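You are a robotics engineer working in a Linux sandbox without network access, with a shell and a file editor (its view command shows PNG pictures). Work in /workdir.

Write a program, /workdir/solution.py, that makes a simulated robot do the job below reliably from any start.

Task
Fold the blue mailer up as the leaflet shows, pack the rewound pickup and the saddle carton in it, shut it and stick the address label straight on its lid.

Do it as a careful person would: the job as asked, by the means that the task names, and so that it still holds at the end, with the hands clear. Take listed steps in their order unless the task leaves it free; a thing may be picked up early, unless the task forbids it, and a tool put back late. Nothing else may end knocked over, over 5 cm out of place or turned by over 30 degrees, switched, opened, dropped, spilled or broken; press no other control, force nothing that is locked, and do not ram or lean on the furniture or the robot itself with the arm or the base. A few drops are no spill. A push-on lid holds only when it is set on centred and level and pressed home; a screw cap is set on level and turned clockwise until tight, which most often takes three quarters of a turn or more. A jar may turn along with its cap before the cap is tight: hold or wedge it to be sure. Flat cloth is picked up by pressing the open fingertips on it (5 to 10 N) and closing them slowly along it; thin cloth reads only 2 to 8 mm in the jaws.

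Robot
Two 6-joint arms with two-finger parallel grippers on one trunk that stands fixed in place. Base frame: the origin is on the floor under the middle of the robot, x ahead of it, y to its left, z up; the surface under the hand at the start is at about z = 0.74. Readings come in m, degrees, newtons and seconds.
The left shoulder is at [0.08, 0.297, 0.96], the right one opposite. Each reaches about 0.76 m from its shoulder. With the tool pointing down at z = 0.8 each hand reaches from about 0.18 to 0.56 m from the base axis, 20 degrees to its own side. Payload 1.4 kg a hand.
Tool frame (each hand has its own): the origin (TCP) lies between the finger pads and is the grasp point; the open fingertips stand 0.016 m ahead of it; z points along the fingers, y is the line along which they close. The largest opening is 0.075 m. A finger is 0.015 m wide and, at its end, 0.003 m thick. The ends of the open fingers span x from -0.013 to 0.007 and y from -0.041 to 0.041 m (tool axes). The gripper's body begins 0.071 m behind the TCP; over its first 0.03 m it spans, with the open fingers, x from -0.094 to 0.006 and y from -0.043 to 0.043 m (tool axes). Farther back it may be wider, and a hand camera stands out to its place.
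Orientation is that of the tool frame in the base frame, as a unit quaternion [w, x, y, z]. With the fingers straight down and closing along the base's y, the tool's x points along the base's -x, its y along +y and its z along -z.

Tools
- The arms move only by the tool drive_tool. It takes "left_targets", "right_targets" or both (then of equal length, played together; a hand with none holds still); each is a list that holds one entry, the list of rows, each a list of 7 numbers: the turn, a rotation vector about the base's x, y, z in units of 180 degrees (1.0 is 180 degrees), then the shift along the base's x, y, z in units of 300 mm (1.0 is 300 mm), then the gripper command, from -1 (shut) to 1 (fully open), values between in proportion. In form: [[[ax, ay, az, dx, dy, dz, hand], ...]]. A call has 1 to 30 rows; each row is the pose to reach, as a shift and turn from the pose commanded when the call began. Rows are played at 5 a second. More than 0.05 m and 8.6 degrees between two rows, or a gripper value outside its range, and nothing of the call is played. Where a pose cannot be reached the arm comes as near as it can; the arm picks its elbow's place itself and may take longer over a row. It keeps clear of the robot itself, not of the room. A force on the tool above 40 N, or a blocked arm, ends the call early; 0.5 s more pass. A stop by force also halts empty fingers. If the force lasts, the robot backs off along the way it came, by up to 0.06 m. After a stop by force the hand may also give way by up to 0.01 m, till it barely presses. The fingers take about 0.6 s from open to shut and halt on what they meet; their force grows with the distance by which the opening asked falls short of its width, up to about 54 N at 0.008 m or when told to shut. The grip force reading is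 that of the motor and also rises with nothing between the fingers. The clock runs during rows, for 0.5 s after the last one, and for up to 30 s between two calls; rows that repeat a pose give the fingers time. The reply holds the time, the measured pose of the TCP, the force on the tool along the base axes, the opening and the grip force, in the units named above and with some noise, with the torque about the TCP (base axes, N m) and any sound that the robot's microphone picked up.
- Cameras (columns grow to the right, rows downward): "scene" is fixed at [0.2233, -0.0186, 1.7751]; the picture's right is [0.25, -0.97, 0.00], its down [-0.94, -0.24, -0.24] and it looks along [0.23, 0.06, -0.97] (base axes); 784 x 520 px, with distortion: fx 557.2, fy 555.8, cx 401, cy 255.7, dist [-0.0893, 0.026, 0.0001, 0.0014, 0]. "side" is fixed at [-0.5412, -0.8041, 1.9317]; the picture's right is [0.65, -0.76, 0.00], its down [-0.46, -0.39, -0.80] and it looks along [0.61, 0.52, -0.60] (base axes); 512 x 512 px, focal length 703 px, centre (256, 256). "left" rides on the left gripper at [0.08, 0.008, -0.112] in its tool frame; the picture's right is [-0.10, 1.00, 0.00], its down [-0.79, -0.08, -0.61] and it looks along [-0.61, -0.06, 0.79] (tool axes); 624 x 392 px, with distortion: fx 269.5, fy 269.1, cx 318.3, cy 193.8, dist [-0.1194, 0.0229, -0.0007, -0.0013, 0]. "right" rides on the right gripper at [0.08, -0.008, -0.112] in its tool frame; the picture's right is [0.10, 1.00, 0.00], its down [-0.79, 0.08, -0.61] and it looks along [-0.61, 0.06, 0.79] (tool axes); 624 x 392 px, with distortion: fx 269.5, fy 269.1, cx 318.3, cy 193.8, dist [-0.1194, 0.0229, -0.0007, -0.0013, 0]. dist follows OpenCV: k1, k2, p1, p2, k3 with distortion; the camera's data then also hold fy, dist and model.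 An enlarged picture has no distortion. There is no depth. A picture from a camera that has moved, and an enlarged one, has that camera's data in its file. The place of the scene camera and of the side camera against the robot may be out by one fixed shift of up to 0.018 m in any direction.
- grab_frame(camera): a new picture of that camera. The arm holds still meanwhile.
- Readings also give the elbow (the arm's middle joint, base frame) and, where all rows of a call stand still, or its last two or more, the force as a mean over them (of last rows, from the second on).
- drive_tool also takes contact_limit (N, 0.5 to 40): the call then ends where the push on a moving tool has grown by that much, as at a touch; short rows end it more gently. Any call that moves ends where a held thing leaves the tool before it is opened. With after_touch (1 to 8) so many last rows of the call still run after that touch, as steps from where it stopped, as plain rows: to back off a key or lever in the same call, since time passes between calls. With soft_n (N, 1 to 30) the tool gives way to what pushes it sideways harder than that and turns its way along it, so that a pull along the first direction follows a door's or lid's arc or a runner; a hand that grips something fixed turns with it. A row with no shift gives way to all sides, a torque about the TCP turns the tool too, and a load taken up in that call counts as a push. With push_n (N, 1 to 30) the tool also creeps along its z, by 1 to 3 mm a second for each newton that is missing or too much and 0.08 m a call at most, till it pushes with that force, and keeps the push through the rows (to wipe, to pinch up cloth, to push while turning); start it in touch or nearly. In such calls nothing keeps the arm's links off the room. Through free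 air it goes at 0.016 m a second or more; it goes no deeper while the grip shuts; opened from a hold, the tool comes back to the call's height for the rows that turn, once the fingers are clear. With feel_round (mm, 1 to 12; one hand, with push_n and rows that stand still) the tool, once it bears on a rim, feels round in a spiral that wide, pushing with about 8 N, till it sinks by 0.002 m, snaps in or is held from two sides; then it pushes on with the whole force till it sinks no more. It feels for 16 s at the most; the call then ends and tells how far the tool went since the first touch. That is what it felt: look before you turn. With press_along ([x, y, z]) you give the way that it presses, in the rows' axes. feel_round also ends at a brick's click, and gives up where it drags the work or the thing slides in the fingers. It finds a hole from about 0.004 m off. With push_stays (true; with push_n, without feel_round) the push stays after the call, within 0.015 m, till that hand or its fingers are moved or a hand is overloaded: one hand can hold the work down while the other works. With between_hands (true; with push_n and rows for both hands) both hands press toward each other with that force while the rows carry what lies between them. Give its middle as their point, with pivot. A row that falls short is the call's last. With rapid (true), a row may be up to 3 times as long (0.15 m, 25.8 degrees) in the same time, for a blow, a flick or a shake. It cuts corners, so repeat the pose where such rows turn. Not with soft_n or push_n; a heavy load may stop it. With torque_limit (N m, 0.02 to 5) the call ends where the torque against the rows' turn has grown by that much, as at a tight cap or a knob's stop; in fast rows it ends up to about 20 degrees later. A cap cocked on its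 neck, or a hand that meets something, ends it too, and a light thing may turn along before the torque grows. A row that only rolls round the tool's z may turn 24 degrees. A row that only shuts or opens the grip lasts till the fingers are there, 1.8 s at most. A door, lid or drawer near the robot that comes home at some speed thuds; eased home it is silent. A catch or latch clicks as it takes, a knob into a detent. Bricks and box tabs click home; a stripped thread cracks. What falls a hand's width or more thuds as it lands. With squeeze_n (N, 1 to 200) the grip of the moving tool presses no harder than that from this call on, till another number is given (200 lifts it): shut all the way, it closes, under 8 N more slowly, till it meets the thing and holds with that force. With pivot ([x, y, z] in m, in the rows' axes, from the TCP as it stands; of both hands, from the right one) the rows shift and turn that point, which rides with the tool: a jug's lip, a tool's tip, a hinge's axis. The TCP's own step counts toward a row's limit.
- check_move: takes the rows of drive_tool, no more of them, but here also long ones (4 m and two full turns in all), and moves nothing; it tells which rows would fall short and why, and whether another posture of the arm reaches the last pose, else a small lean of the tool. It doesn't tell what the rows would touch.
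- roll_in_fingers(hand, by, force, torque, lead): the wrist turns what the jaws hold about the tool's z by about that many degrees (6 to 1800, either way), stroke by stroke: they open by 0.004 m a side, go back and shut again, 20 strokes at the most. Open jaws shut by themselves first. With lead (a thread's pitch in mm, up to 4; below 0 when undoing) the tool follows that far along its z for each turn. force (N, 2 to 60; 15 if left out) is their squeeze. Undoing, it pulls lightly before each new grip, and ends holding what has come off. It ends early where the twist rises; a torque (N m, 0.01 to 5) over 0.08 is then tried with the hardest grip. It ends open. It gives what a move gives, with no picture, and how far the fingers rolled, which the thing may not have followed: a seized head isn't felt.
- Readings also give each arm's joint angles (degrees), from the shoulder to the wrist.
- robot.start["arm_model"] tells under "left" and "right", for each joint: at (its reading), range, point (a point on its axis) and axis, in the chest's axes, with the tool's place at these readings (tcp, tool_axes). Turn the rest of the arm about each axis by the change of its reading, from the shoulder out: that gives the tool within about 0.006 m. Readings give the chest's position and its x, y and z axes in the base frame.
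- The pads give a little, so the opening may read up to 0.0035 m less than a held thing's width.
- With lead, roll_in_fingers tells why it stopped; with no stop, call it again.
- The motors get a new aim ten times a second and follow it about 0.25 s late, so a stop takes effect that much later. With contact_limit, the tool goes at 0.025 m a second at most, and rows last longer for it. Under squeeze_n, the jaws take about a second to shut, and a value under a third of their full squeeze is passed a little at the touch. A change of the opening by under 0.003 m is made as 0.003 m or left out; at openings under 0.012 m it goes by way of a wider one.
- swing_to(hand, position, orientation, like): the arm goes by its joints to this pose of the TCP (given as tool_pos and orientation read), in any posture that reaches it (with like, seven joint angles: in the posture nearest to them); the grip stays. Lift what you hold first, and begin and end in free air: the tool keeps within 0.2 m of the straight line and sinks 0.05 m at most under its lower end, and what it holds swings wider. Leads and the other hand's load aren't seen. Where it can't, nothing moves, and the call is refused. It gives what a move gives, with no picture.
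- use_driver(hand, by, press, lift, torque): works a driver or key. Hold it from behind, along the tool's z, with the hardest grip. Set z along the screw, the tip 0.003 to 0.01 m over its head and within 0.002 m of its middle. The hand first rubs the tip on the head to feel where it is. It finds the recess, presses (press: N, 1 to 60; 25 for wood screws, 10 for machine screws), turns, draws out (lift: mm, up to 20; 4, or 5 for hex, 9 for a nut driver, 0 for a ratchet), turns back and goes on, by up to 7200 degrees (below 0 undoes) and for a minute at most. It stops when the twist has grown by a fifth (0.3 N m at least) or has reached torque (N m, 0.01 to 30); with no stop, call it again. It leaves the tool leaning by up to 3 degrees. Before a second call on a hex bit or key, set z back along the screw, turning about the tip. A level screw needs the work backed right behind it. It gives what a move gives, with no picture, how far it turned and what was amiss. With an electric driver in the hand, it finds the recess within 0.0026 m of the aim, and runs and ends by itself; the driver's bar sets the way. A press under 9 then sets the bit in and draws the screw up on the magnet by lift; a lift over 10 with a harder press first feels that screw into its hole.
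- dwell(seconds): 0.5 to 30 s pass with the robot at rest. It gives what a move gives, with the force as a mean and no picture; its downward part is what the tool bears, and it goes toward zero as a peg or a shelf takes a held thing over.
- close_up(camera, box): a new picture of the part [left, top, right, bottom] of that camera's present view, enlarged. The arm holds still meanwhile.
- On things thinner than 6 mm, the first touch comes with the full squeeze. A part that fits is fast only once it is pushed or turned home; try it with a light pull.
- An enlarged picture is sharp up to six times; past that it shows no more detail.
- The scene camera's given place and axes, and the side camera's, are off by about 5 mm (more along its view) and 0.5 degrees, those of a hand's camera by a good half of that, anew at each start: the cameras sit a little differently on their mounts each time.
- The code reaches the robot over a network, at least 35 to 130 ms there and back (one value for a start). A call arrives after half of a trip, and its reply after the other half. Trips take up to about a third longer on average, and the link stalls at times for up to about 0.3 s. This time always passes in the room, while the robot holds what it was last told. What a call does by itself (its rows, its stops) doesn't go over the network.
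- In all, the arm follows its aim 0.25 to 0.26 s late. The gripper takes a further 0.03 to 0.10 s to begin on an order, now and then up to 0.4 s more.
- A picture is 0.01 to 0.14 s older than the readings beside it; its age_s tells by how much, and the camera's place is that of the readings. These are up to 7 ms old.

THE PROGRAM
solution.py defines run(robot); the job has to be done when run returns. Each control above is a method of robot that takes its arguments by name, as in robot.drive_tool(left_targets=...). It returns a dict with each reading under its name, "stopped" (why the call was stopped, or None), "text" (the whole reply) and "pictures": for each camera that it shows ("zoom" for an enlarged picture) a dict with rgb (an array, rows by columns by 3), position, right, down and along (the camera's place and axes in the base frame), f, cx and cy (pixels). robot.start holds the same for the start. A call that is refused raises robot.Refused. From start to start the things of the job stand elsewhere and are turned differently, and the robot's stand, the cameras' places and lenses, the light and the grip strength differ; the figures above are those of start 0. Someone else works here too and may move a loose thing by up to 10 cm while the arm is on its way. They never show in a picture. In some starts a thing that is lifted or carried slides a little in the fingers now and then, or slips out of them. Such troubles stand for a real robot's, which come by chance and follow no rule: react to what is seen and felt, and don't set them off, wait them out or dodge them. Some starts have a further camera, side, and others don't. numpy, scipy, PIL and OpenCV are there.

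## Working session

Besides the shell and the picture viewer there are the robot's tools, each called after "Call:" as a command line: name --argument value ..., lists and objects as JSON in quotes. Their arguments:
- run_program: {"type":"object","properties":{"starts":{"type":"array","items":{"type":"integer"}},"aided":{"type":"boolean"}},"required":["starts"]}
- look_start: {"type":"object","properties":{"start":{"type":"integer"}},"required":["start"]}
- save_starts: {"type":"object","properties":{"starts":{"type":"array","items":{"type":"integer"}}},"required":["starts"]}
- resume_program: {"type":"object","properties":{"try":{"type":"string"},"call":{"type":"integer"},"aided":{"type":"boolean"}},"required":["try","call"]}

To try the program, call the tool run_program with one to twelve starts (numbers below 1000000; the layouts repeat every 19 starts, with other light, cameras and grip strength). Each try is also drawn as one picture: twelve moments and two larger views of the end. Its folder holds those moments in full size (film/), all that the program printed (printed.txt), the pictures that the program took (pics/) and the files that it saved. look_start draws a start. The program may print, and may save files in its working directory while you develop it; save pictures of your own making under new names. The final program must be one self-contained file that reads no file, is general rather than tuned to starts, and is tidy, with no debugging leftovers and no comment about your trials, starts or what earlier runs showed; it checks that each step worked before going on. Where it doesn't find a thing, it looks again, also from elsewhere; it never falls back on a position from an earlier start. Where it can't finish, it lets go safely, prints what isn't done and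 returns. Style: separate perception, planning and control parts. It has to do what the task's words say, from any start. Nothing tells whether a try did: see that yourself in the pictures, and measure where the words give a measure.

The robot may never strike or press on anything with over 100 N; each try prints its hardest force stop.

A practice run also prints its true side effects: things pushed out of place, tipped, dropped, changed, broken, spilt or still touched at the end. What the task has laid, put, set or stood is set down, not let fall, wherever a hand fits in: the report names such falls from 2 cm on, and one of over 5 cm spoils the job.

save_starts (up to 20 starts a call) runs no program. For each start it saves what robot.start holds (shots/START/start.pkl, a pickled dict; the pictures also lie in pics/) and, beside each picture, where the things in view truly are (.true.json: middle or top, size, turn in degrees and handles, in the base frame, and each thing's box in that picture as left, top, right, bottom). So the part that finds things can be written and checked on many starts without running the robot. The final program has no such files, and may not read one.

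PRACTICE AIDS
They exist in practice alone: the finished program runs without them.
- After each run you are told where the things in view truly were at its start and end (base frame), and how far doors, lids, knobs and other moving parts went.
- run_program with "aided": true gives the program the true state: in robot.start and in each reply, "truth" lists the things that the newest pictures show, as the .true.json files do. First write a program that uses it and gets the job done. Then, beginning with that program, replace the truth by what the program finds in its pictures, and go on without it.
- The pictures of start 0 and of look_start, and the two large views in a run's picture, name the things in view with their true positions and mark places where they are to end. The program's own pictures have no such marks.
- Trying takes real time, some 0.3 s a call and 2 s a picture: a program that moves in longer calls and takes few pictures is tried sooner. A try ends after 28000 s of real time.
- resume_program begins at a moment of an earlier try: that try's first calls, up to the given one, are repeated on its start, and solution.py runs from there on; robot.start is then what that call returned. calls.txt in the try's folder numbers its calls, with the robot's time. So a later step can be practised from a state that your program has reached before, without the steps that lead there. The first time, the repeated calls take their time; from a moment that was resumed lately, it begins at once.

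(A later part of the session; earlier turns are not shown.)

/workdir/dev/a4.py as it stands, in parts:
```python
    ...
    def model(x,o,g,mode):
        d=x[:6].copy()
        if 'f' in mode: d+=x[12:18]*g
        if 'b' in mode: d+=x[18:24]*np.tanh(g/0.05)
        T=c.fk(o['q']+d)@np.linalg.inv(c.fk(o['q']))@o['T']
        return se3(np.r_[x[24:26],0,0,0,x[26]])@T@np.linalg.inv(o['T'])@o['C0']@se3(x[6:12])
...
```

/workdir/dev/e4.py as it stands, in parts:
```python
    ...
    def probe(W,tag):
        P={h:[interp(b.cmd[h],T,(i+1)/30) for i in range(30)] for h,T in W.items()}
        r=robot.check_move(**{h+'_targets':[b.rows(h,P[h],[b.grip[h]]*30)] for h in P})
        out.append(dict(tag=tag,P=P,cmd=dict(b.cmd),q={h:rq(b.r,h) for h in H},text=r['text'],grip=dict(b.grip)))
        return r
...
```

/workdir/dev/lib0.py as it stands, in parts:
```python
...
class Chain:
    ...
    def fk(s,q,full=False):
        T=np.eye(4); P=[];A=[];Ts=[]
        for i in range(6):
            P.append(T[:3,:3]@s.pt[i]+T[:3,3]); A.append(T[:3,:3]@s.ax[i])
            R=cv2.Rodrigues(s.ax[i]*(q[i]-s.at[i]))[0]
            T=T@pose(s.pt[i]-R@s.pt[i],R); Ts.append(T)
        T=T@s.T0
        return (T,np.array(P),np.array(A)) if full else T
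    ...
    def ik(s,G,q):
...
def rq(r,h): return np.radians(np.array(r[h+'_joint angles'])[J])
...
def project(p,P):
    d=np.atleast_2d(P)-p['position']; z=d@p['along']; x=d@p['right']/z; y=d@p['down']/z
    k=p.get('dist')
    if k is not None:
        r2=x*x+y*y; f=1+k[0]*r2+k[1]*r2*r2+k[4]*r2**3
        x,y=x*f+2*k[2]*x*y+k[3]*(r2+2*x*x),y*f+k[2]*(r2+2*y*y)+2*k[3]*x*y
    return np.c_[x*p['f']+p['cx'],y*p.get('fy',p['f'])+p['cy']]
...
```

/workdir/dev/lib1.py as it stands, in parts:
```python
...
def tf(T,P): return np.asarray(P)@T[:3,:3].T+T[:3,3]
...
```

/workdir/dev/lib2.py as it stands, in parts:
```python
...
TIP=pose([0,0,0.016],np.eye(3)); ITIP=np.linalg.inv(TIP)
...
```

Call:
run_program --starts '[9]'

```text
start 9: the program ran to its end; ended at 95 s after 604 calls; force stops 0; side effects: none; picture: runs/006_start9/film.png
truly, at the start (base frame, m): blue mailer middle [0.307, 0.011, 0.741], turned -108.0 degrees; rewound pickup middle [0.335, 0.272, 0.748], turned 177.0 degrees; blue mailer inside top [0.311, 0.01, 0.743], turned -108.0 degrees; saddle carton middle [0.468, 0.183, 0.748], turned 98.0 degrees; address label middle [0.476, -0.243, 0.815], turned -107.0 degrees; blue mailer left wall top middle [0.351, 0.149, 0.741], turned to -0.0 degrees (shut 90.0, open 0.0); blue mailer left inner wall middle [0.36, 0.179, 0.741], turned to -0.0 degrees (shut 90.0, open 0.0); blue mailer right back ear middle [0.351, -0.11, 0.741], turned to 0.0 degrees (shut 90.0, open 0.0); blue mailer right outer wall middle [0.273, -0.096, 0.741], turned to -0.0 degrees (shut 90.0, open 0.0); blue mailer left outer wall middle [0.341, 0.118, 0.741], turned to -0.0 degrees (shut 90.0, open 0.0); blue mailer right wall top middle [0.263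, -0.127, 0.741], turned to -0.0 degrees (shut 90.0, open 0.0); blue mailer right inner wall middle [0.253, -0.157, 0.741], turned to -0.0 degrees (shut 90.0, open 0.0); blue mailer left back ear middle [0.413, 0.085, 0.741], turned to 0.0 degrees (shut 90.0, open 0.0); blue mailer back wall middle [0.384, -0.013, 0.741], turned to -0.0 degrees (shut 90.0, open 0.0); blue mailer left front ear middle [0.263, 0.133, 0.741], turned to -0.0 degrees (shut 90.0, open 0.0); blue mailer right lid wing middle [0.431, -0.126, 0.741], turned to 0.0 degrees (shut 90.0, open 0.0)
truly, at the end (base frame, m): blue mailer middle [0.307, 0.011, 0.741], turned -108.0 degrees; rewound pickup middle [0.335, 0.272, 0.748], turned 177.0 degrees; blue mailer inside top [0.311, 0.01, 0.743], turned -108.0 degrees; saddle carton middle [0.468, 0.183, 0.748], turned 98.0 degrees; address label middle [0.476, -0.243, 0.815], turned -107.0 degrees; blue mailer left outer wall middle [0.341, 0.118, 0.741], turned to -0.0 degrees (shut 90.0, open 0.0); blue mailer right back ear middle [0.351, -0.11, 0.741], turned to 0.0 degrees (shut 90.0, open 0.0); blue mailer left wall top middle [0.351, 0.149, 0.741], turned to -0.0 degrees (shut 90.0, open 0.0); blue mailer left inner wall middle [0.36, 0.179, 0.741], turned to -0.0 degrees (shut 90.0, open 0.0); blue mailer left back ear middle [0.413, 0.085, 0.741], turned to 0.0 degrees (shut 90.0, open 0.0); blue mailer right lid wing middle [0.431, -0.126, 0.741], turned to 0.0 degrees (shut 90.0, open 0.0); blue mailer right outer wall middle [0.273, -0.096, 0.741], turned to -0.0 degrees (shut 90.0, open 0.0); blue mailer right wall top middle [0.263, -0.127, 0.741], turned to -0.0 degrees (shut 90.0, open 0.0); blue mailer left front ear middle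 [0.263, 0.133, 0.741], turned to -0.0 degrees (shut 90.0, open 0.0); blue mailer right inner wall middle [0.253, -0.157, 0.741], turned to -0.0 degrees (shut 90.0, open 0.0); blue mailer back wall middle [0.384, -0.013, 0.741], turned to -0.0 degrees (shut 90.0, open 0.0)
truly, parts that move: blue mailer left wall top turns from 90 (shut) to 0 (open) degrees: -0 at the start, -0 to -0 on the way, -0 at the end; blue mailer left inner wall turns from 90 (shut) to 0 (open) degrees: -0 at the start, -0 to -0 on the way, -0 at the end; blue mailer right back ear turns from 90 (shut) to 0 (open) degrees: 0 at the start, 0 to 0 on the way, 0 at the end; blue mailer right outer wall turns from 90 (shut) to 0 (open) degrees: -0 at the start, -0 to -0 on the way, -0 at the end; blue mailer left outer wall turns from 90 (shut) to 0 (open) degrees: -0 at the start, -0 to -0 on the way, -0 at the end; blue mailer right wall top turns from 90 (shut) to 0 (open) degrees: -0 at the start, -0 to -0 on the way, -0 at the end; blue mailer right inner wall turns from 90 (shut) to 0 (open) degrees: -0 at the start, -0 to -0 on the way, -0 at the end; blue mailer left back ear turns from 90 (shut) to 0 (open) degrees: 0 at the start, 0 to 0 on the way, 0 at the end
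{'stopped': None, 'text': "left hand would fall short: row 15, 16, 17, 18, 19, 20, 21, 22, 23, 24, 25, 26, 27, 28, 29, 30 (row 15: the arm would meet the robot's body; short by 0.005 m and 2.0 degrees; no clear posture reaches the last pose from here)", 'left hand would fall short': "row 15, 16, 17, 18, 19, 20, 21, 22, 23, 24, 25, 26, 27, 28, 29, 30 (row 15: the arm would meet the robot's body; short by 0.005 m and 2.0 degrees; no clear posture reaches the last pose from here)", 'pictures': {}}
{'stopped': None, 'text': "left hand would fall short: row 16, 17, 18, 19, 20, 21, 22, 23, 24, 25, 26, 27, 28, 29, 30 (row 16: the arm would meet the robot's body; short by 0.008 m and 7.0 degrees; no clear posture reaches the last pose from here)", 'left hand would fall short': "row 16, 17, 18, 19, 20, 21, 22, 23, 24, 25, 26, 27, 28, 29, 30 (row 16: the arm would meet the robot's body; short by 0.008 m and 7.0 degrees; no clear posture reaches the last pose from here)", 'pictures': {}}
{'stopped': None, 'text': 'every row is in reach', 'every row is in reach': '', 'pictures': {}}
```

```bash
cd /workdir; cat > dev/lib3.py <<'EOF'
def hand_balls(opening):
    """spheres (x,y,z,r) in the tip frame, mm -> m; returns fingers, rest"""
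    F=[]
    for back,t,x0 in ((1.5,3,-5.5),(6,3.6,-9),(12,4.2,-14),(19,5,-20),(27,6.5,-27),(36,11,-33),(47,15,-42),(60,20,-56),(74,22,-82)):
        gap=back*0.045
        for x in np.linspace(x0,7-t/2,max(2,int((7-x0)/max(t,6))+1)):
            for s in (-1,1): F.append([x,s*(opening*500+gap+t/2),-back,t/2])
    B=[[x,y,-z,10] for x in np.linspace(-86,-2,5) for y in np.linspace(-35,35,4) for z in (97,112)]
    B+=[[-44,0,-z,31] for z in (135,160,181)]+[[-84,0,-130,14]]
    B+=[[x,0,-139,7] for x in (0,20,40,60)]+[[87,0,-138,22]]
    return np.array(F)/1000,np.array(B)/1000
def arm_balls(c,q):
    T,P,A=c.fk(q,True); B=[]
    def rod(a,b,r,n): B.extend([*(a+(b-a)*t),r] for t in np.linspace(0,1,n))
    rod(P[1],P[2],0.04,6)
    u=P[3]-P[2]; u/=np.linalg.norm(u); n=np.cross(u,A[2]); k=P[2]+n*0.058+u*0.015
    rod(k,P[3],0.036,8)
    w=P[4]-A[4]*((P[4]-P[3])@A[4])
    rod(P[3],w+A[4]*0.0,0.03,3)
    d=P[4]-w; d/=np.linalg.norm(d)
    rod(w+d*0.04,w+d*0.07,0.034,2); rod(P[3]+d*0.03,P[3]+d*0.06,0.026,2)
    return T,np.array(B)
def all_balls(c,q,opening):
    T,B=arm_balls(c,q); T=T@TIP; F,R=hand_balls(opening); S=np.vstack([F,R])
    return np.vstack([np.c_[tf(T,S[:,:3]),S[:,3]],B]),len(F),len(S)
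def boxdist(P,lo,hi):
    d=np.maximum(np.array(lo)-P,P-np.array(hi)); return np.linalg.norm(np.maximum(d,0),axis=-1)+np.minimum(d.max(-1),0)
EOF
cat > dev/a5.py <<'EOF'
for i in range(4): exec(open(f'/workdir/dev/lib{i}.py').read())
import re,collections
S=pickle.load(open('shots/9/start.pkl','rb')); ch={h:Chain(S['arm_model'][h]) for h in H}
O=pickle.load(open('runs/006_start9/probe.pkl','rb'))
body=[];arms=[];why=collections.Counter()
for o in O:
    m=re.findall(r'\(row (\d+): ([^;]*);',o['text'])
    if m: k,w=min((int(a),b) for a,b in m)
    else: k,w=31,'ok'
    why[o['tag'],w]+=1
    if k<2: continue
    q=dict(o['q']); res=[]
    for i in list(range(0,k-2,4))+[k-2,k-1]:
        if i>29: continue
        for h in o['P']: q[h]=ch[h].ik(o['P'][h][i],q[h])[0]
        if i>=k-2: res.append({h:all_balls(ch[h],q[h],(o['grip'][h]+1)*0.0375) for h in H})
    if 'body' in w: body.append(res)
    if 'other arm' in w: arms.append((res,o['grip']['left']))
print(why)
def f(x):
    r=[]
    for res in body:
        d=[(boxdist(B['left'][0][:-17,:3],[-.2,-.4,x[1]],[x[0],.4,x[2]])-B['left'][0][:-17,3]).min() for B in res]
        r.append(max(0,-d[0])+min(0,-d[1])*1)
    return np.array(r)*1000
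s=least_squares(f,[0.14,0.86,0.9],loss='soft_l1',diff_step=1e-3); print(s.x,np.percentile(s.fun,[0,5,25,50,75,95,100]))
x=s.x; cls=collections.defaultdict(list)
for res in body:
    B,nf,ns=res[0]['left']; d=boxdist(B[:,:3],[-.2,-.4,x[1]],[x[0],.4,x[2]])-B[:,3]; i=d.argmin()
    B1=res[1]['left'][0]; d1=(boxdist(B1[:,:3],[-.2,-.4,x[1]],[x[0],.4,x[2]])-B1[:,3]).min()
    cls['finger' if i<nf else 'cam' if i==ns-1 else 'body' if i<ns else f'arm{i-ns}'].append((d[i]*1000,d1*1000))
for k,v in cls.items(): print(k,len(v),np.percentile(v,[0,25,50,75,100],axis=0).T.round(1).tolist())
cls=collections.defaultdict(list)
for res,g in arms:
    v=[]
    for R in res:
        A,nf,ns=R['left'];B=R['right'][0]
        d=np.linalg.norm(A[:,None,:3]-B[None,:,:3],axis=2)-A[:,None,3]-B[None,:,3]; v.append(d.min()*1000)
    i,j=np.unravel_index(d.argmin(),d.shape); nm=lambda i:'finger' if i<nf else 'cam' if i==ns-1 else 'body' if i<ns else 'arm'
    cls[(g,*sorted([nm(i),nm(j)]))].append(v)
for k,v in sorted(cls.items()): print(k,len(v),np.percentile(v,[0,25,50,75,100],axis=0).T.round(1).tolist())
# overlay
L=[l for l in pickle.load(open('runs/003_start6/log.pkl','rb')) if 'pic' in l]; D={l['name']:l for l in L}
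S6=pickle.load(open('shots/6/start.pkl','rb'))
ims=[]
for p,qs in ((S['pictures']['scene'],{h:rq(S,h) for h in H}),(D['g0']['pic'],{'left':rq(D['g0']['r'],'left')})):
    im=p['rgb'][:,:,::-1].copy()
    for h,q in qs.items():
        B=all_balls(ch[h],q,0.075)[0]
        for (u,v),b in zip(project(p,B[:,:3]),B): cv2.circle(im,(int(u),int(v)),int(b[3]*p['f']/((b[:3]-p['position'])@p['along'])),(0,0,255),1)
    ims.append(im[:520])
cv2.imwrite('dev/v.png',np.hstack(ims))
EOF
timeout 500 python3 dev/a5.py
```

```text
Counter({('arms', 'ok'): 207, ('arms', 'the arm would meet the other arm'): 182, ('body', "the arm would meet the robot's body"): 163, ('body', 'ok'): 34, ('arms', 'joint 4 at its end (1 is at the shoulder)'): 9, ('body', 'joint 4 at its end (1 is at the shoulder)'): 3, ('arms', 'joint 6 at its end (1 is at the shoulder)'): 2})
[0.1646 0.8519 0.8546] [-20.9447  -4.6588  -0.0279   0.       0.2612   3.2677  10.104 ]
cam 4 [[-2.3, -1.8, -0.4, 1.1, 1.8], [-8.7, -5.5, -4.0, -3.3, -2.7]]
finger 125 [[-3.6, 0.0, 1.9, 4.9, 24.8], [-11.9, -4.6, -2.5, -0.5, 20.9]]
body 34 [[-10.1, -2.6, 1.9, 7.5, 11.8], [-11.3, -7.8, -2.8, 2.7, 8.7]]
(-1, 'arm', 'arm') 64 [[-10.7, -2.0, 2.4, 6.7, 19.0], [-18.5, -9.3, -6.4, -0.4, 11.2]]
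(-1, 'arm', 'body') 5 [[-8.5, -6.2, -4.4, 2.1, 4.2], [-14.6, -11.4, -5.3, -0.7, -0.4]]
(-1, 'arm', 'cam') 1 [[-4.3, -4.3, -4.3, -4.3, -4.3], [-15.5, -15.5, -15.5, -15.5, -15.5]]
(-1, 'body', 'body') 10 [[-12.9, -10.9, -2.5, 5.5, 11.9], [-15.0, -9.8, -6.1, 0.1, 4.4]]
(-1, 'body', 'cam') 4 [[-21.3, -21.2, -18.7, -16.0, -15.2], [-27.7, -24.9, -19.1, -12.9, -8.9]]
(-1, 'body', 'finger') 2 [[-3.7, -2.8, -1.9, -1.0, -0.1], [-8.9, -7.6, -6.3, -5.0, -3.7]]
(-1, 'cam', 'cam') 2 [[-8.5, -5.5, -2.4, 0.7, 3.7], [-18.0, -13.2, -8.3, -3.4, 1.4]]
(-1, 'finger', 'finger') 2 [[-10.2, -6.9, -3.6, -0.3, 3.0], [-13.6, -7.3, -1.0, 5.3, 11.6]]
(1, 'arm', 'arm') 62 [[-15.7, -2.8, 1.9, 9.8, 16.7], [-21.7, -11.1, -6.7, -1.4, 3.9]]
(1, 'arm', 'body') 1 [[-5.5, -5.5, -5.5, -5.5, -5.5], [-8.4, -8.4, -8.4, -8.4, -8.4]]
(1, 'arm', 'cam') 2 [[-11.2, -10.9, -10.6, -10.3, -10.0], [-19.9, -19.5, -19.2, -18.8, -18.4]]
(1, 'body', 'body') 1 [[-10.8, -10.8, -10.8, -10.8, -10.8], [-11.6, -11.6, -11.6, -11.6, -11.6]]
(1, 'body', 'cam') 3 [[-16.4, -15.9, -15.3, -14.8, -14.3], [-27.3, -24.4, -21.5, -20.7, -19.9]]
(1, 'body', 'finger') 9 [[-18.6, -13.4, -12.5, -11.2, 6.6], [-22.2, -17.7, -14.4, -10.4, -0.1]]
(1, 'finger', 'finger') 14 [[-18.5, -10.6, -6.5, -2.9, 8.9], [-16.7, -13.7, -12.0, -7.1, 1.7]]
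```

View /workdir/dev/v.png

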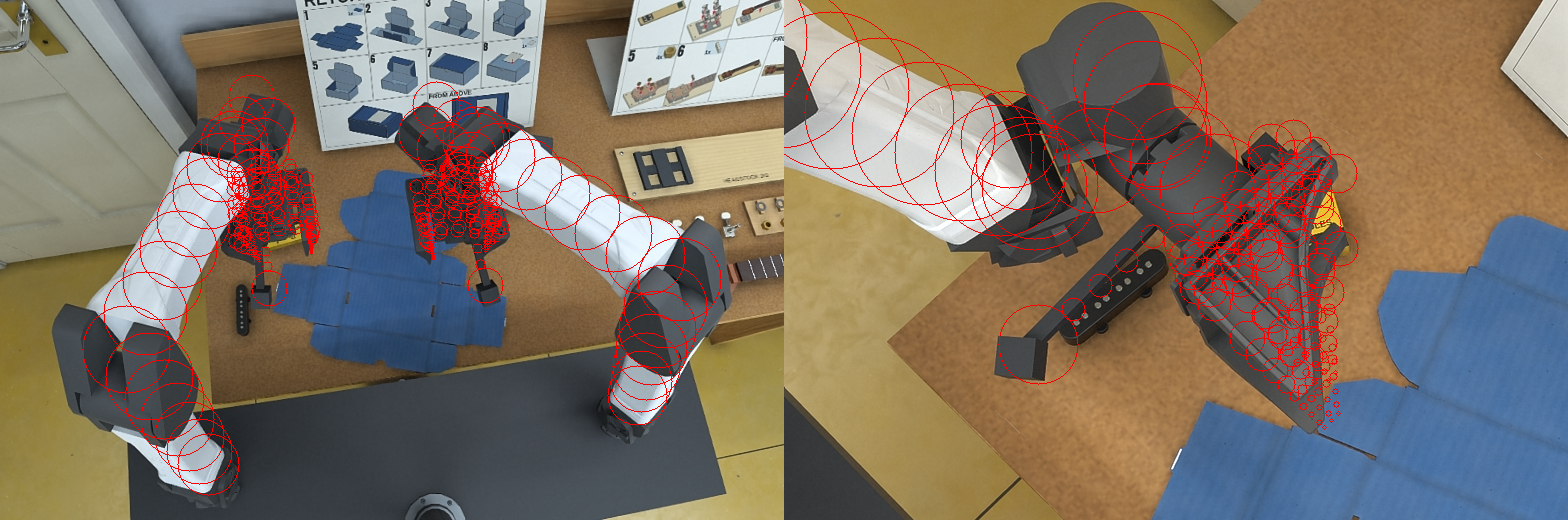

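```bash
cd /workdir; mkdir -p src
cat > src/10_geometry.py <<'EOF'
"""Fold a roll-end mailer, pack two things in it, shut it and label it.

Lengths are in millimetres, joint angles in radians and all other angles in degrees.
The mailer's own frame has X to the right, Y from the front wall to the lid and Z up.
"""
import itertools

import cv2
import numpy as np
from scipy.optimize import least_squares
from scipy.spatial.transform import Rotation

X, Y, Z = np.eye(3)
HANDS = ("left", "right")
SIDE = {"left": -1, "right": 1}


class Trouble(Exception):
    """A step cannot be done or did not work."""


# ======================================================================================
# Geometry
# ======================================================================================

def sin(degrees):
    return np.sin(np.radians(degrees))


def cos(degrees):
    return np.cos(np.radians(degrees))


def unit(v):
    v = np.asarray(v, float)
    return v / np.linalg.norm(v, axis=-1, keepdims=True)


def turn(axis, degrees):
    return cv2.Rodrigues(unit(axis) * np.radians(degrees))[0]


def pose(position=(0, 0, 0), axes=np.eye(3)):
    position, axes = np.asarray(position, float), np.asarray(axes, float)
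    frame = np.zeros(np.broadcast_shapes(position.shape[:-1], axes.shape[:-2]) + (4, 4))
    frame[..., :3, :3], frame[..., :3, 3], frame[..., 3, 3] = axes, position, 1
    return frame


def small_motion(x):
    """The pose for a shift x[:3] and a rotation vector x[3:6] in degrees."""
    return pose(x[:3], cv2.Rodrigues(np.radians(np.array(x[3:6], float)))[0])


def flat_pose(x, y, yaw, z):
    return pose((x, y, z), turn(Z, yaw))


def yaw_of(frame):
    return np.degrees(np.arctan2(frame[1, 0], frame[0, 0]))


def wrap(angle, period=360):
    return (angle + period / 2) % period - period / 2


def apply(frame, points):
    return np.asarray(points, float) @ frame[:3, :3].T + frame[:3, 3]


def inverse(frame):
    return np.linalg.inv(frame)


def turn_between(a, b):
    """The rotation vector, in degrees, that takes the axes of pose a to those of pose b."""
    return np.degrees(Rotation.from_matrix(b[..., :3, :3] @ np.swapaxes(a[..., :3, :3], -1, -2)).as_rotvec())


def blend(a, b, share):
    axes = cv2.Rodrigues(np.radians(turn_between(a, b)) * share)[0] @ a[:3, :3]
    return pose(a[:3, 3] * (1 - share) + b[:3, 3] * share, axes)


def arc(centre, radius, first, last, count):
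    return [(centre[0] + radius * cos(a), centre[1] + radius * sin(a)) for a in np.linspace(first, last, count)]


def rectangle(x0, x1, y0, y1):
    return [(x0, y0), (x1, y0), (x1, y1), (x0, y1)]


EOF
cat > src/20_things.py <<'EOF'
# ======================================================================================
# Models of the things
# ======================================================================================

TABLE = 740.0
CARD = 2.6
HALF_WIDTH, HALF_DEPTH, WALL = 83.3, 51.5, 58.0


class Panel:
    """A flat piece of the blank: its outline there, and the crease that joins it to its parent."""

    def __init__(self, parent, hinge, outward, outline):
        self.parent = parent
        self.hinge = np.array([*hinge, CARD / 2])
        self.outward = np.array([*outward, 0.0])
        self.axis = np.cross(self.outward, Z)
        self.outline = np.array(outline, float)
        if cv2.contourArea(self.outline.astype(np.float32), oriented=True) < 0:
            self.outline = self.outline[::-1]
        hull = cv2.convexHull(self.outline.astype(np.float32))[:, 0].astype(float)
        along = unit(np.roll(hull, -1, 0) - hull)
        self.normals = np.c_[along[:, 1], -along[:, 0]]
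        self.limits = (self.normals * hull).sum(1)


def cut_panels():
    def mirrored(half):
        return half + [(-x, y) for x, y in half[::-1] if x > 0.01]

    panels = {
        "base": Panel(None, (0, 0), (0, 1), rectangle(-HALF_WIDTH, HALF_WIDTH, -HALF_DEPTH, HALF_DEPTH)),
        "front": Panel("base", (0, -HALF_DEPTH), (0, -1),
                       mirrored(arc((0, -109.6), 11, 90, 0, 5) + [(80, -109.6), (80, -HALF_DEPTH)])),
        "back": Panel("base", (0, HALF_DEPTH), (0, 1), rectangle(-80, 80, HALF_DEPTH, 109.4)),
        "lid": Panel("back", (0, 109.4), (0, 1), rectangle(-72.5, 72.5, 109.4, 209.4)),
        "tuck": Panel("lid", (0, 209.4), (0, 1), mirrored([(67.3, 209.4)] + arc((46.3, 240.3), 21, 0, 90, 5))),
    }
    ear = [(80, 55), (123.5, 55), (127.5, 59), (127.5, 92), (102, 106), (80, 107.3)]
    wing = [(72.5, 112.5), (79, 113.5), (86, 116.5), (94.5, 122.3), (103, 130.5), (113, 143.5), (121, 155),
            (121, 185.5), (72.5, 202.5)]
    for name, s in SIDE.items():
        def add(part, parent, hinge_x, outline):
            panels[f"{name} {part}"] = Panel(parent, (s * hinge_x, 0), (s, 0), [(s * x, y) for x, y in outline])
        add("front ear", "front", 80, [(x, -y) for x, y in ear])
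        add("back ear", "back", 80, ear)
        add("outer", "base", HALF_WIDTH, rectangle(HALF_WIDTH, 141.3, -52.9, 52.9))
        add("top", f"{name} outer", 141.3, rectangle(141.3, 148.1, -48.7, 48.7))
        add("inner", f"{name} top", 148.1, [(148.1, -48.4), (204.3, -45.8), (204.3, 45.8), (148.1, 48.4)])
        add("wing", "lid", 72, wing)
    return panels


PANELS = cut_panels()
CREASES = [name for name in PANELS if name != "base"]


class Mailer:
    """The mailer's place on the table and the angle of each crease."""

    def __init__(self, frame, angles=None):
        self.frame = frame
        self.angles = dict.fromkeys(CREASES, 0.0) | (angles or {})

    def folded(self, angles):
        return Mailer(self.frame, self.angles | angles)

    def moved(self, frame):
        return Mailer(frame, self.angles)

    def panel_frames(self):
        """For each panel, the pose that takes its points from the flat blank to the room."""
        frames = {"base": self.frame}
        for name in CREASES:
            panel = PANELS[name]
            axes = turn(panel.axis, self.angles[name])
            frames[name] = frames[panel.parent] @ pose(panel.hinge - axes @ panel.hinge, axes)
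        return frames

    def point(self, x, y, z=0.0):
        return apply(self.frame, (x, y, z))

    def distances(self, points, names=PANELS):
        """How far each point is from the nearest of these panels."""
        frames = self.panel_frames()
        nearest = np.full(points.shape[:-1], np.inf)
        for name in names:
            panel, local = PANELS[name], apply(inverse(frames[name]), points)
            beside = (local[..., :2] @ panel.normals.T - panel.limits).max(-1)
            above = np.abs(local[..., 2] - CARD / 2) - CARD / 2
            nearest = np.minimum(nearest, np.hypot(np.maximum(beside, 0), np.maximum(above, 0)))
        return nearest


class Block:
    """A box-shaped thing or obstacle; the frame's origin is its middle."""

    def __init__(self, frame, size):
        self.frame, self.size = frame, np.array(size, float)

    def distances(self, points):
        beyond = np.abs(apply(inverse(self.frame), points)) - self.size / 2
        return np.linalg.norm(np.maximum(beyond, 0), axis=-1) + np.minimum(beyond.max(-1), 0)


EOF
cat > src/30_arm.py <<'EOF'
# ======================================================================================
# Model of the arms
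# ======================================================================================

FINGER_TIP = 16.0
FULL_OPENING = 75.0
SHOULDER_OUT, UPPER_ARM, FOREARM, WRIST, HAND_LENGTH, HAND_OFFSET = 20.0, 264.0, 252.24, 74.0, 165.0, 44.0
FOREARM_BEND = np.radians(13.76)
REAL_JOINTS = [0, 1, 3, 4, 5, 6]
DOWN = np.diag([-1.0, 1.0, -1.0])
TIP_IN_TOOL = pose((0, 0, FINGER_TIP))
PLATFORM = Block(pose((0, 0, 868)), (330, 900, 50))


def spin(axis, angles):
    """Rotation matrices about the x, y or z axis (0, 1 or 2) for an array of angles in radians."""
    i, j = (axis + 1) % 3, (axis + 2) % 3
    matrix = np.zeros(np.shape(angles) + (3, 3))
    matrix[..., axis, axis] = 1
    matrix[..., i, i] = matrix[..., j, j] = np.cos(angles)
    matrix[..., j, i], matrix[..., i, j] = np.sin(angles), -np.sin(angles)
    return matrix


def finger_balls(opening):
    """Spheres (x, y, z, radius) that fill both fingers, in the frame between the fingertips."""
    balls = []
    for back, thick, heel in ((1.5, 3, -5.5), (6, 3.6, -9), (12, 4.2, -14), (19, 5, -20), (27, 6.5, -27),
                              (36, 11, -33), (47, 15, -42), (60, 20, -56), (74, 22, -82)):
        for x in np.linspace(heel, 7 - thick / 2, max(2, int((7 - heel) / max(thick, 7)) + 1)):
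            balls += [(x, s * (opening / 2 + 0.045 * back + thick / 2), -back, thick / 2) for s in (-1, 1)]
    return np.array(balls)


BODY_BALLS = np.array([(x, y, -104, 15) for x in np.linspace(-81, -7, 4) for y in np.linspace(-30, 30, 4)]
                      + [(-44, 0, -z, 32) for z in (135, 160, 181)] + [(-84, 0, -130, 14)]
                      + [(x, 0, -139, 8) for x in (0, 20, 40, 60)] + [(87, 0, -138, 22)])


class Arm:
    """Kinematics of one arm. Poses are those of the point between the fingertips."""

    def __init__(self, name, model, chest):
        self.name = name
        self.mirror = -SIDE[name]
        points = 1000 * (np.array(model["point"]) + chest)
        self.root = np.array([points[0, 0], points[0, 1], points[1, 2]])
        self.limits = np.radians(np.array(model["range"])[REAL_JOINTS])
        self.zero_error = np.zeros(6)

    def skeleton(self, q):
        """Shoulder, elbow, wrist and hand joints, the wrist's axes and the fingertips' pose."""
        heading = spin(2, -self.mirror * q[..., 0])
        upper = q[..., 1]
        fore = upper + q[..., 2] - FOREARM_BEND
        pitch = upper + q[..., 2] + q[..., 3]
        shoulder = self.root + SHOULDER_OUT * heading[..., 0]
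        elbow = shoulder + UPPER_ARM * (heading @ spin(1, upper))[..., 2]
        wrist = elbow + FOREARM * (heading @ spin(1, fore))[..., 2]
        wrist_axes = heading @ spin(1, pitch - np.pi)
        hand = wrist - WRIST * wrist_axes[..., 2]
        axes = wrist_axes @ spin(0, self.mirror * (q[..., 4] - np.pi / 2)) @ spin(2, self.mirror * q[..., 5]) @ DOWN
        tip = pose(hand + axes @ (HAND_OFFSET, 0, HAND_LENGTH + FINGER_TIP), axes)
        return shoulder, elbow, wrist, hand, wrist_axes, tip

    def forward(self, q):
        return self.skeleton(q)[-1]

    def solve(self, tip):
        """Joint angles for poses of the fingertips, and how many degrees they stay within the limits."""
        axes = tip[..., :3, :3]
        hand = tip[..., :3, 3] - axes @ (HAND_OFFSET, 0, HAND_LENGTH + FINGER_TIP) - self.root
        heading = np.arctan2(hand[..., 1], hand[..., 0])
        local = spin(2, -heading) @ axes @ DOWN
        tilt = np.arctan2(local[..., 0, 2], local[..., 2, 2])
        yaw = np.arcsin(np.clip(-local[..., 1, 2], -1, 1))
        roll = np.arctan2(local[..., 1, 0], local[..., 1, 1])
        out = np.hypot(hand[..., 0], hand[..., 1]) - SHOULDER_OUT + WRIST * np.sin(tilt)
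        up = hand[..., 2] + WRIST * np.cos(tilt)
        stretch = (out ** 2 + up ** 2 - UPPER_ARM ** 2 - FOREARM ** 2) / (2 * UPPER_ARM * FOREARM)
        bend = np.arccos(np.clip(stretch, -1, 1))
        upper = np.arctan2(out, up) - np.arctan2(FOREARM * np.sin(bend), UPPER_ARM + FOREARM * np.cos(bend))
        elbow = bend + FOREARM_BEND
        q = np.stack([-self.mirror * heading, upper, elbow, tilt + np.pi - upper - elbow,
                      self.mirror * yaw + np.pi / 2, self.mirror * roll], -1)
        slack = np.degrees(np.minimum(q - self.limits[:, 0], self.limits[:, 1] - q).min(-1))
        slack = np.minimum(slack, np.degrees(np.minimum(bend, np.pi / 2 - np.abs(yaw))) - 12)
        return q, np.where(stretch < 1, slack, -90)

    def sag(self, q):
        """How far each joint gives under the arm's weight beyond what its motor reads."""
        shoulder, elbow, wrist, hand, axes, tip = self.skeleton(q)
        gripper = tip[..., :3, 3] + tip[..., :3, :3] @ (-42, 0, -116)
        loads = [((shoulder + elbow) / 2, 1.4), ((elbow + wrist) / 2, 1.0), ((wrist + hand) / 2, 0.45),
                 (hand, 0.4), (gripper, 0.7)]

        def moment(joint, axis, carried):
            return sum((np.cross(at - joint, -0.00981 * mass * Z) * axis).sum(-1) for at, mass in carried)

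        give = np.zeros(q.shape)
        give[..., 1] = 0.07 * moment(shoulder, axes[..., 1], loads)
        give[..., 3] = 0.6 * moment(wrist, axes[..., 1], loads[2:])
        give[..., 4] = 0.35 * moment(hand, self.mirror * axes[..., 0], loads[4:])
        return np.radians(give)

    def true_joints(self, motor):
        return motor + self.zero_error + self.sag(motor)

    def motor_joints(self, q):
        return q - self.zero_error - self.sag(q)

    def balls(self, q, opening):
        """Centres and radii of spheres that fill the fingers (first), the hand and the arm."""
        shoulder, elbow, wrist, hand, axes, tip = self.skeleton(q)
        local = np.vstack([finger_balls(opening), BODY_BALLS])
        centres = [tip[..., None, :3, 3] + local[:, :3] @ np.swapaxes(tip[..., :3, :3], -1, -2)]
        radii = [local[:, 3]]
        ahead = axes[..., 0]
        hump = elbow + 58 * np.cross(unit(wrist - elbow), axes[..., 1])
        for a, b, radius, count in ((shoulder, elbow, 40, 5), (hump, wrist, 38, 7), (wrist, hand, 34, 3),
                                    (hand + 40 * ahead, hand + 68 * ahead, 39, 2),
                                    (wrist + 30 * ahead, wrist + 60 * ahead, 30, 2)):
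            share = np.linspace(0, 1, count)[:, None]
            centres.append(a[..., None, :] * (1 - share) + b[..., None, :] * share)
            radii.append(np.full(count, radius))
        return np.concatenate(centres, -2), np.concatenate(radii)


EOF
cat > dev/t1.py <<'EOF'
import glob,pickle,time
for f in sorted(glob.glob('src/[123]*.py')): exec(open(f).read())
np.set_printoptions(precision=2,suppress=True,linewidth=150)
def rd(r,h):
    q=r[h+'_orientation']; return pose(1000*np.array(r[h+'_tool_pos']),Rotation.from_quat([q[1],q[2],q[3],q[0]]).as_matrix())@TIP_IN_TOOL
S=pickle.load(open('shots/9/start.pkl','rb'))
arms={h:Arm(h,S['arm_model'][h],S['chest position']) for h in HANDS}
out,M=pickle.load(open('dev/cal9.pkl','rb'))
for h in HANDS:
    E=[];Q=[]
    for o in out:
        if o['h']!=h: continue
        T=rd(o['r'],h); F=arms[h].forward(o['q']); E.append(np.r_[(inverse(T)@F)[:3,3],(F-T)[:3,3],turn_between(T,F)]); Q.append(np.degrees(arms[h].solve(T)[0]-o['q']))
    print(h,np.mean(E,0),np.std(E,0),np.mean(Q,0),np.std(Q,0))
for i in range(19):
    S=pickle.load(open(f'shots/{i}/start.pkl','rb')); print(S['chest position'],S['arm_model']['left']['point'][0],end=' ')
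t=time.time(); q=np.array([o['q'] for o in out]*20); c,r=arms['left'].balls(q,0); print(c.shape,time.time()-t)
EOF
python3 dev/t1.py
```

```text
left [ 0.08  0.02 -1.35 -0.08  0.11  1.24 -0.   -0.01  0.01] [0.2  0.23 0.2  0.39 0.45 0.21 0.05 0.05 0.06] [-0.    0.1   0.14 -0.26 -0.01 -0.01] [0.08 0.09 0.14 0.1  0.05 0.09]
right [-0.01  0.02 -1.33 -0.13 -0.11  1.22  0.01 -0.01  0.01] [0.27 0.24 0.24 0.45 0.4  0.27 0.06 0.06 0.06] [-0.    0.1   0.14 -0.26  0.    0.01] [0.08 0.07 0.1  0.08 0.05 0.1 ]
[0.0001, 0.0001, 0.9599] [0.06, 0.3, -0.0409] [0.0, -0.0001, 0.96] [0.06, 0.3, -0.0409] [0.0, -0.0001, 0.96] [0.06, 0.3, -0.0409] [0.0002, 0.0003, 0.9601] [0.06, 0.3, -0.0409] [0.0, -0.0, 0.96] [0.06, 0.3, -0.0409] [-0.0001, -0.0001, 0.9601] [0.06, 0.3, -0.0409] [-0.0, -0.0001, 0.9599] [0.06, 0.3, -0.0409] [-0.0002, 0.0001, 0.9599] [0.06, 0.3, -0.0409] [0.0, -0.0002, 0.96] [0.06, 0.3, -0.0409] [0.0, -0.0, 0.96] [0.06, 0.3, -0.0409] [0.0, -0.0001, 0.96] [0.06, 0.3, -0.0409] [0.0, -0.0001, 0.96] [0.06, 0.3, -0.0409] [0.0001, 0.0001, 0.9602] [0.06, 0.3, -0.0409] [-0.0, 0.0001, 0.96] [0.06, 0.3, -0.0409] [-0.0001, 0.0001, 0.9599] [0.06, 0.3, -0.0409] [-0.0001, -0.0001, 0.96] [0.06, 0.3, -0.0409] [-0.0001, -0.0001, 0.9599] [0.06, 0.3, -0.0409] [-0.0, 0.0001, 0.9601] [0.06, 0.3, -0.0409] [0.0001, -0.0002, 0.9602] [0.06, 0.3, -0.0409] (1200, 114, 3) 0.00880885124206543
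```

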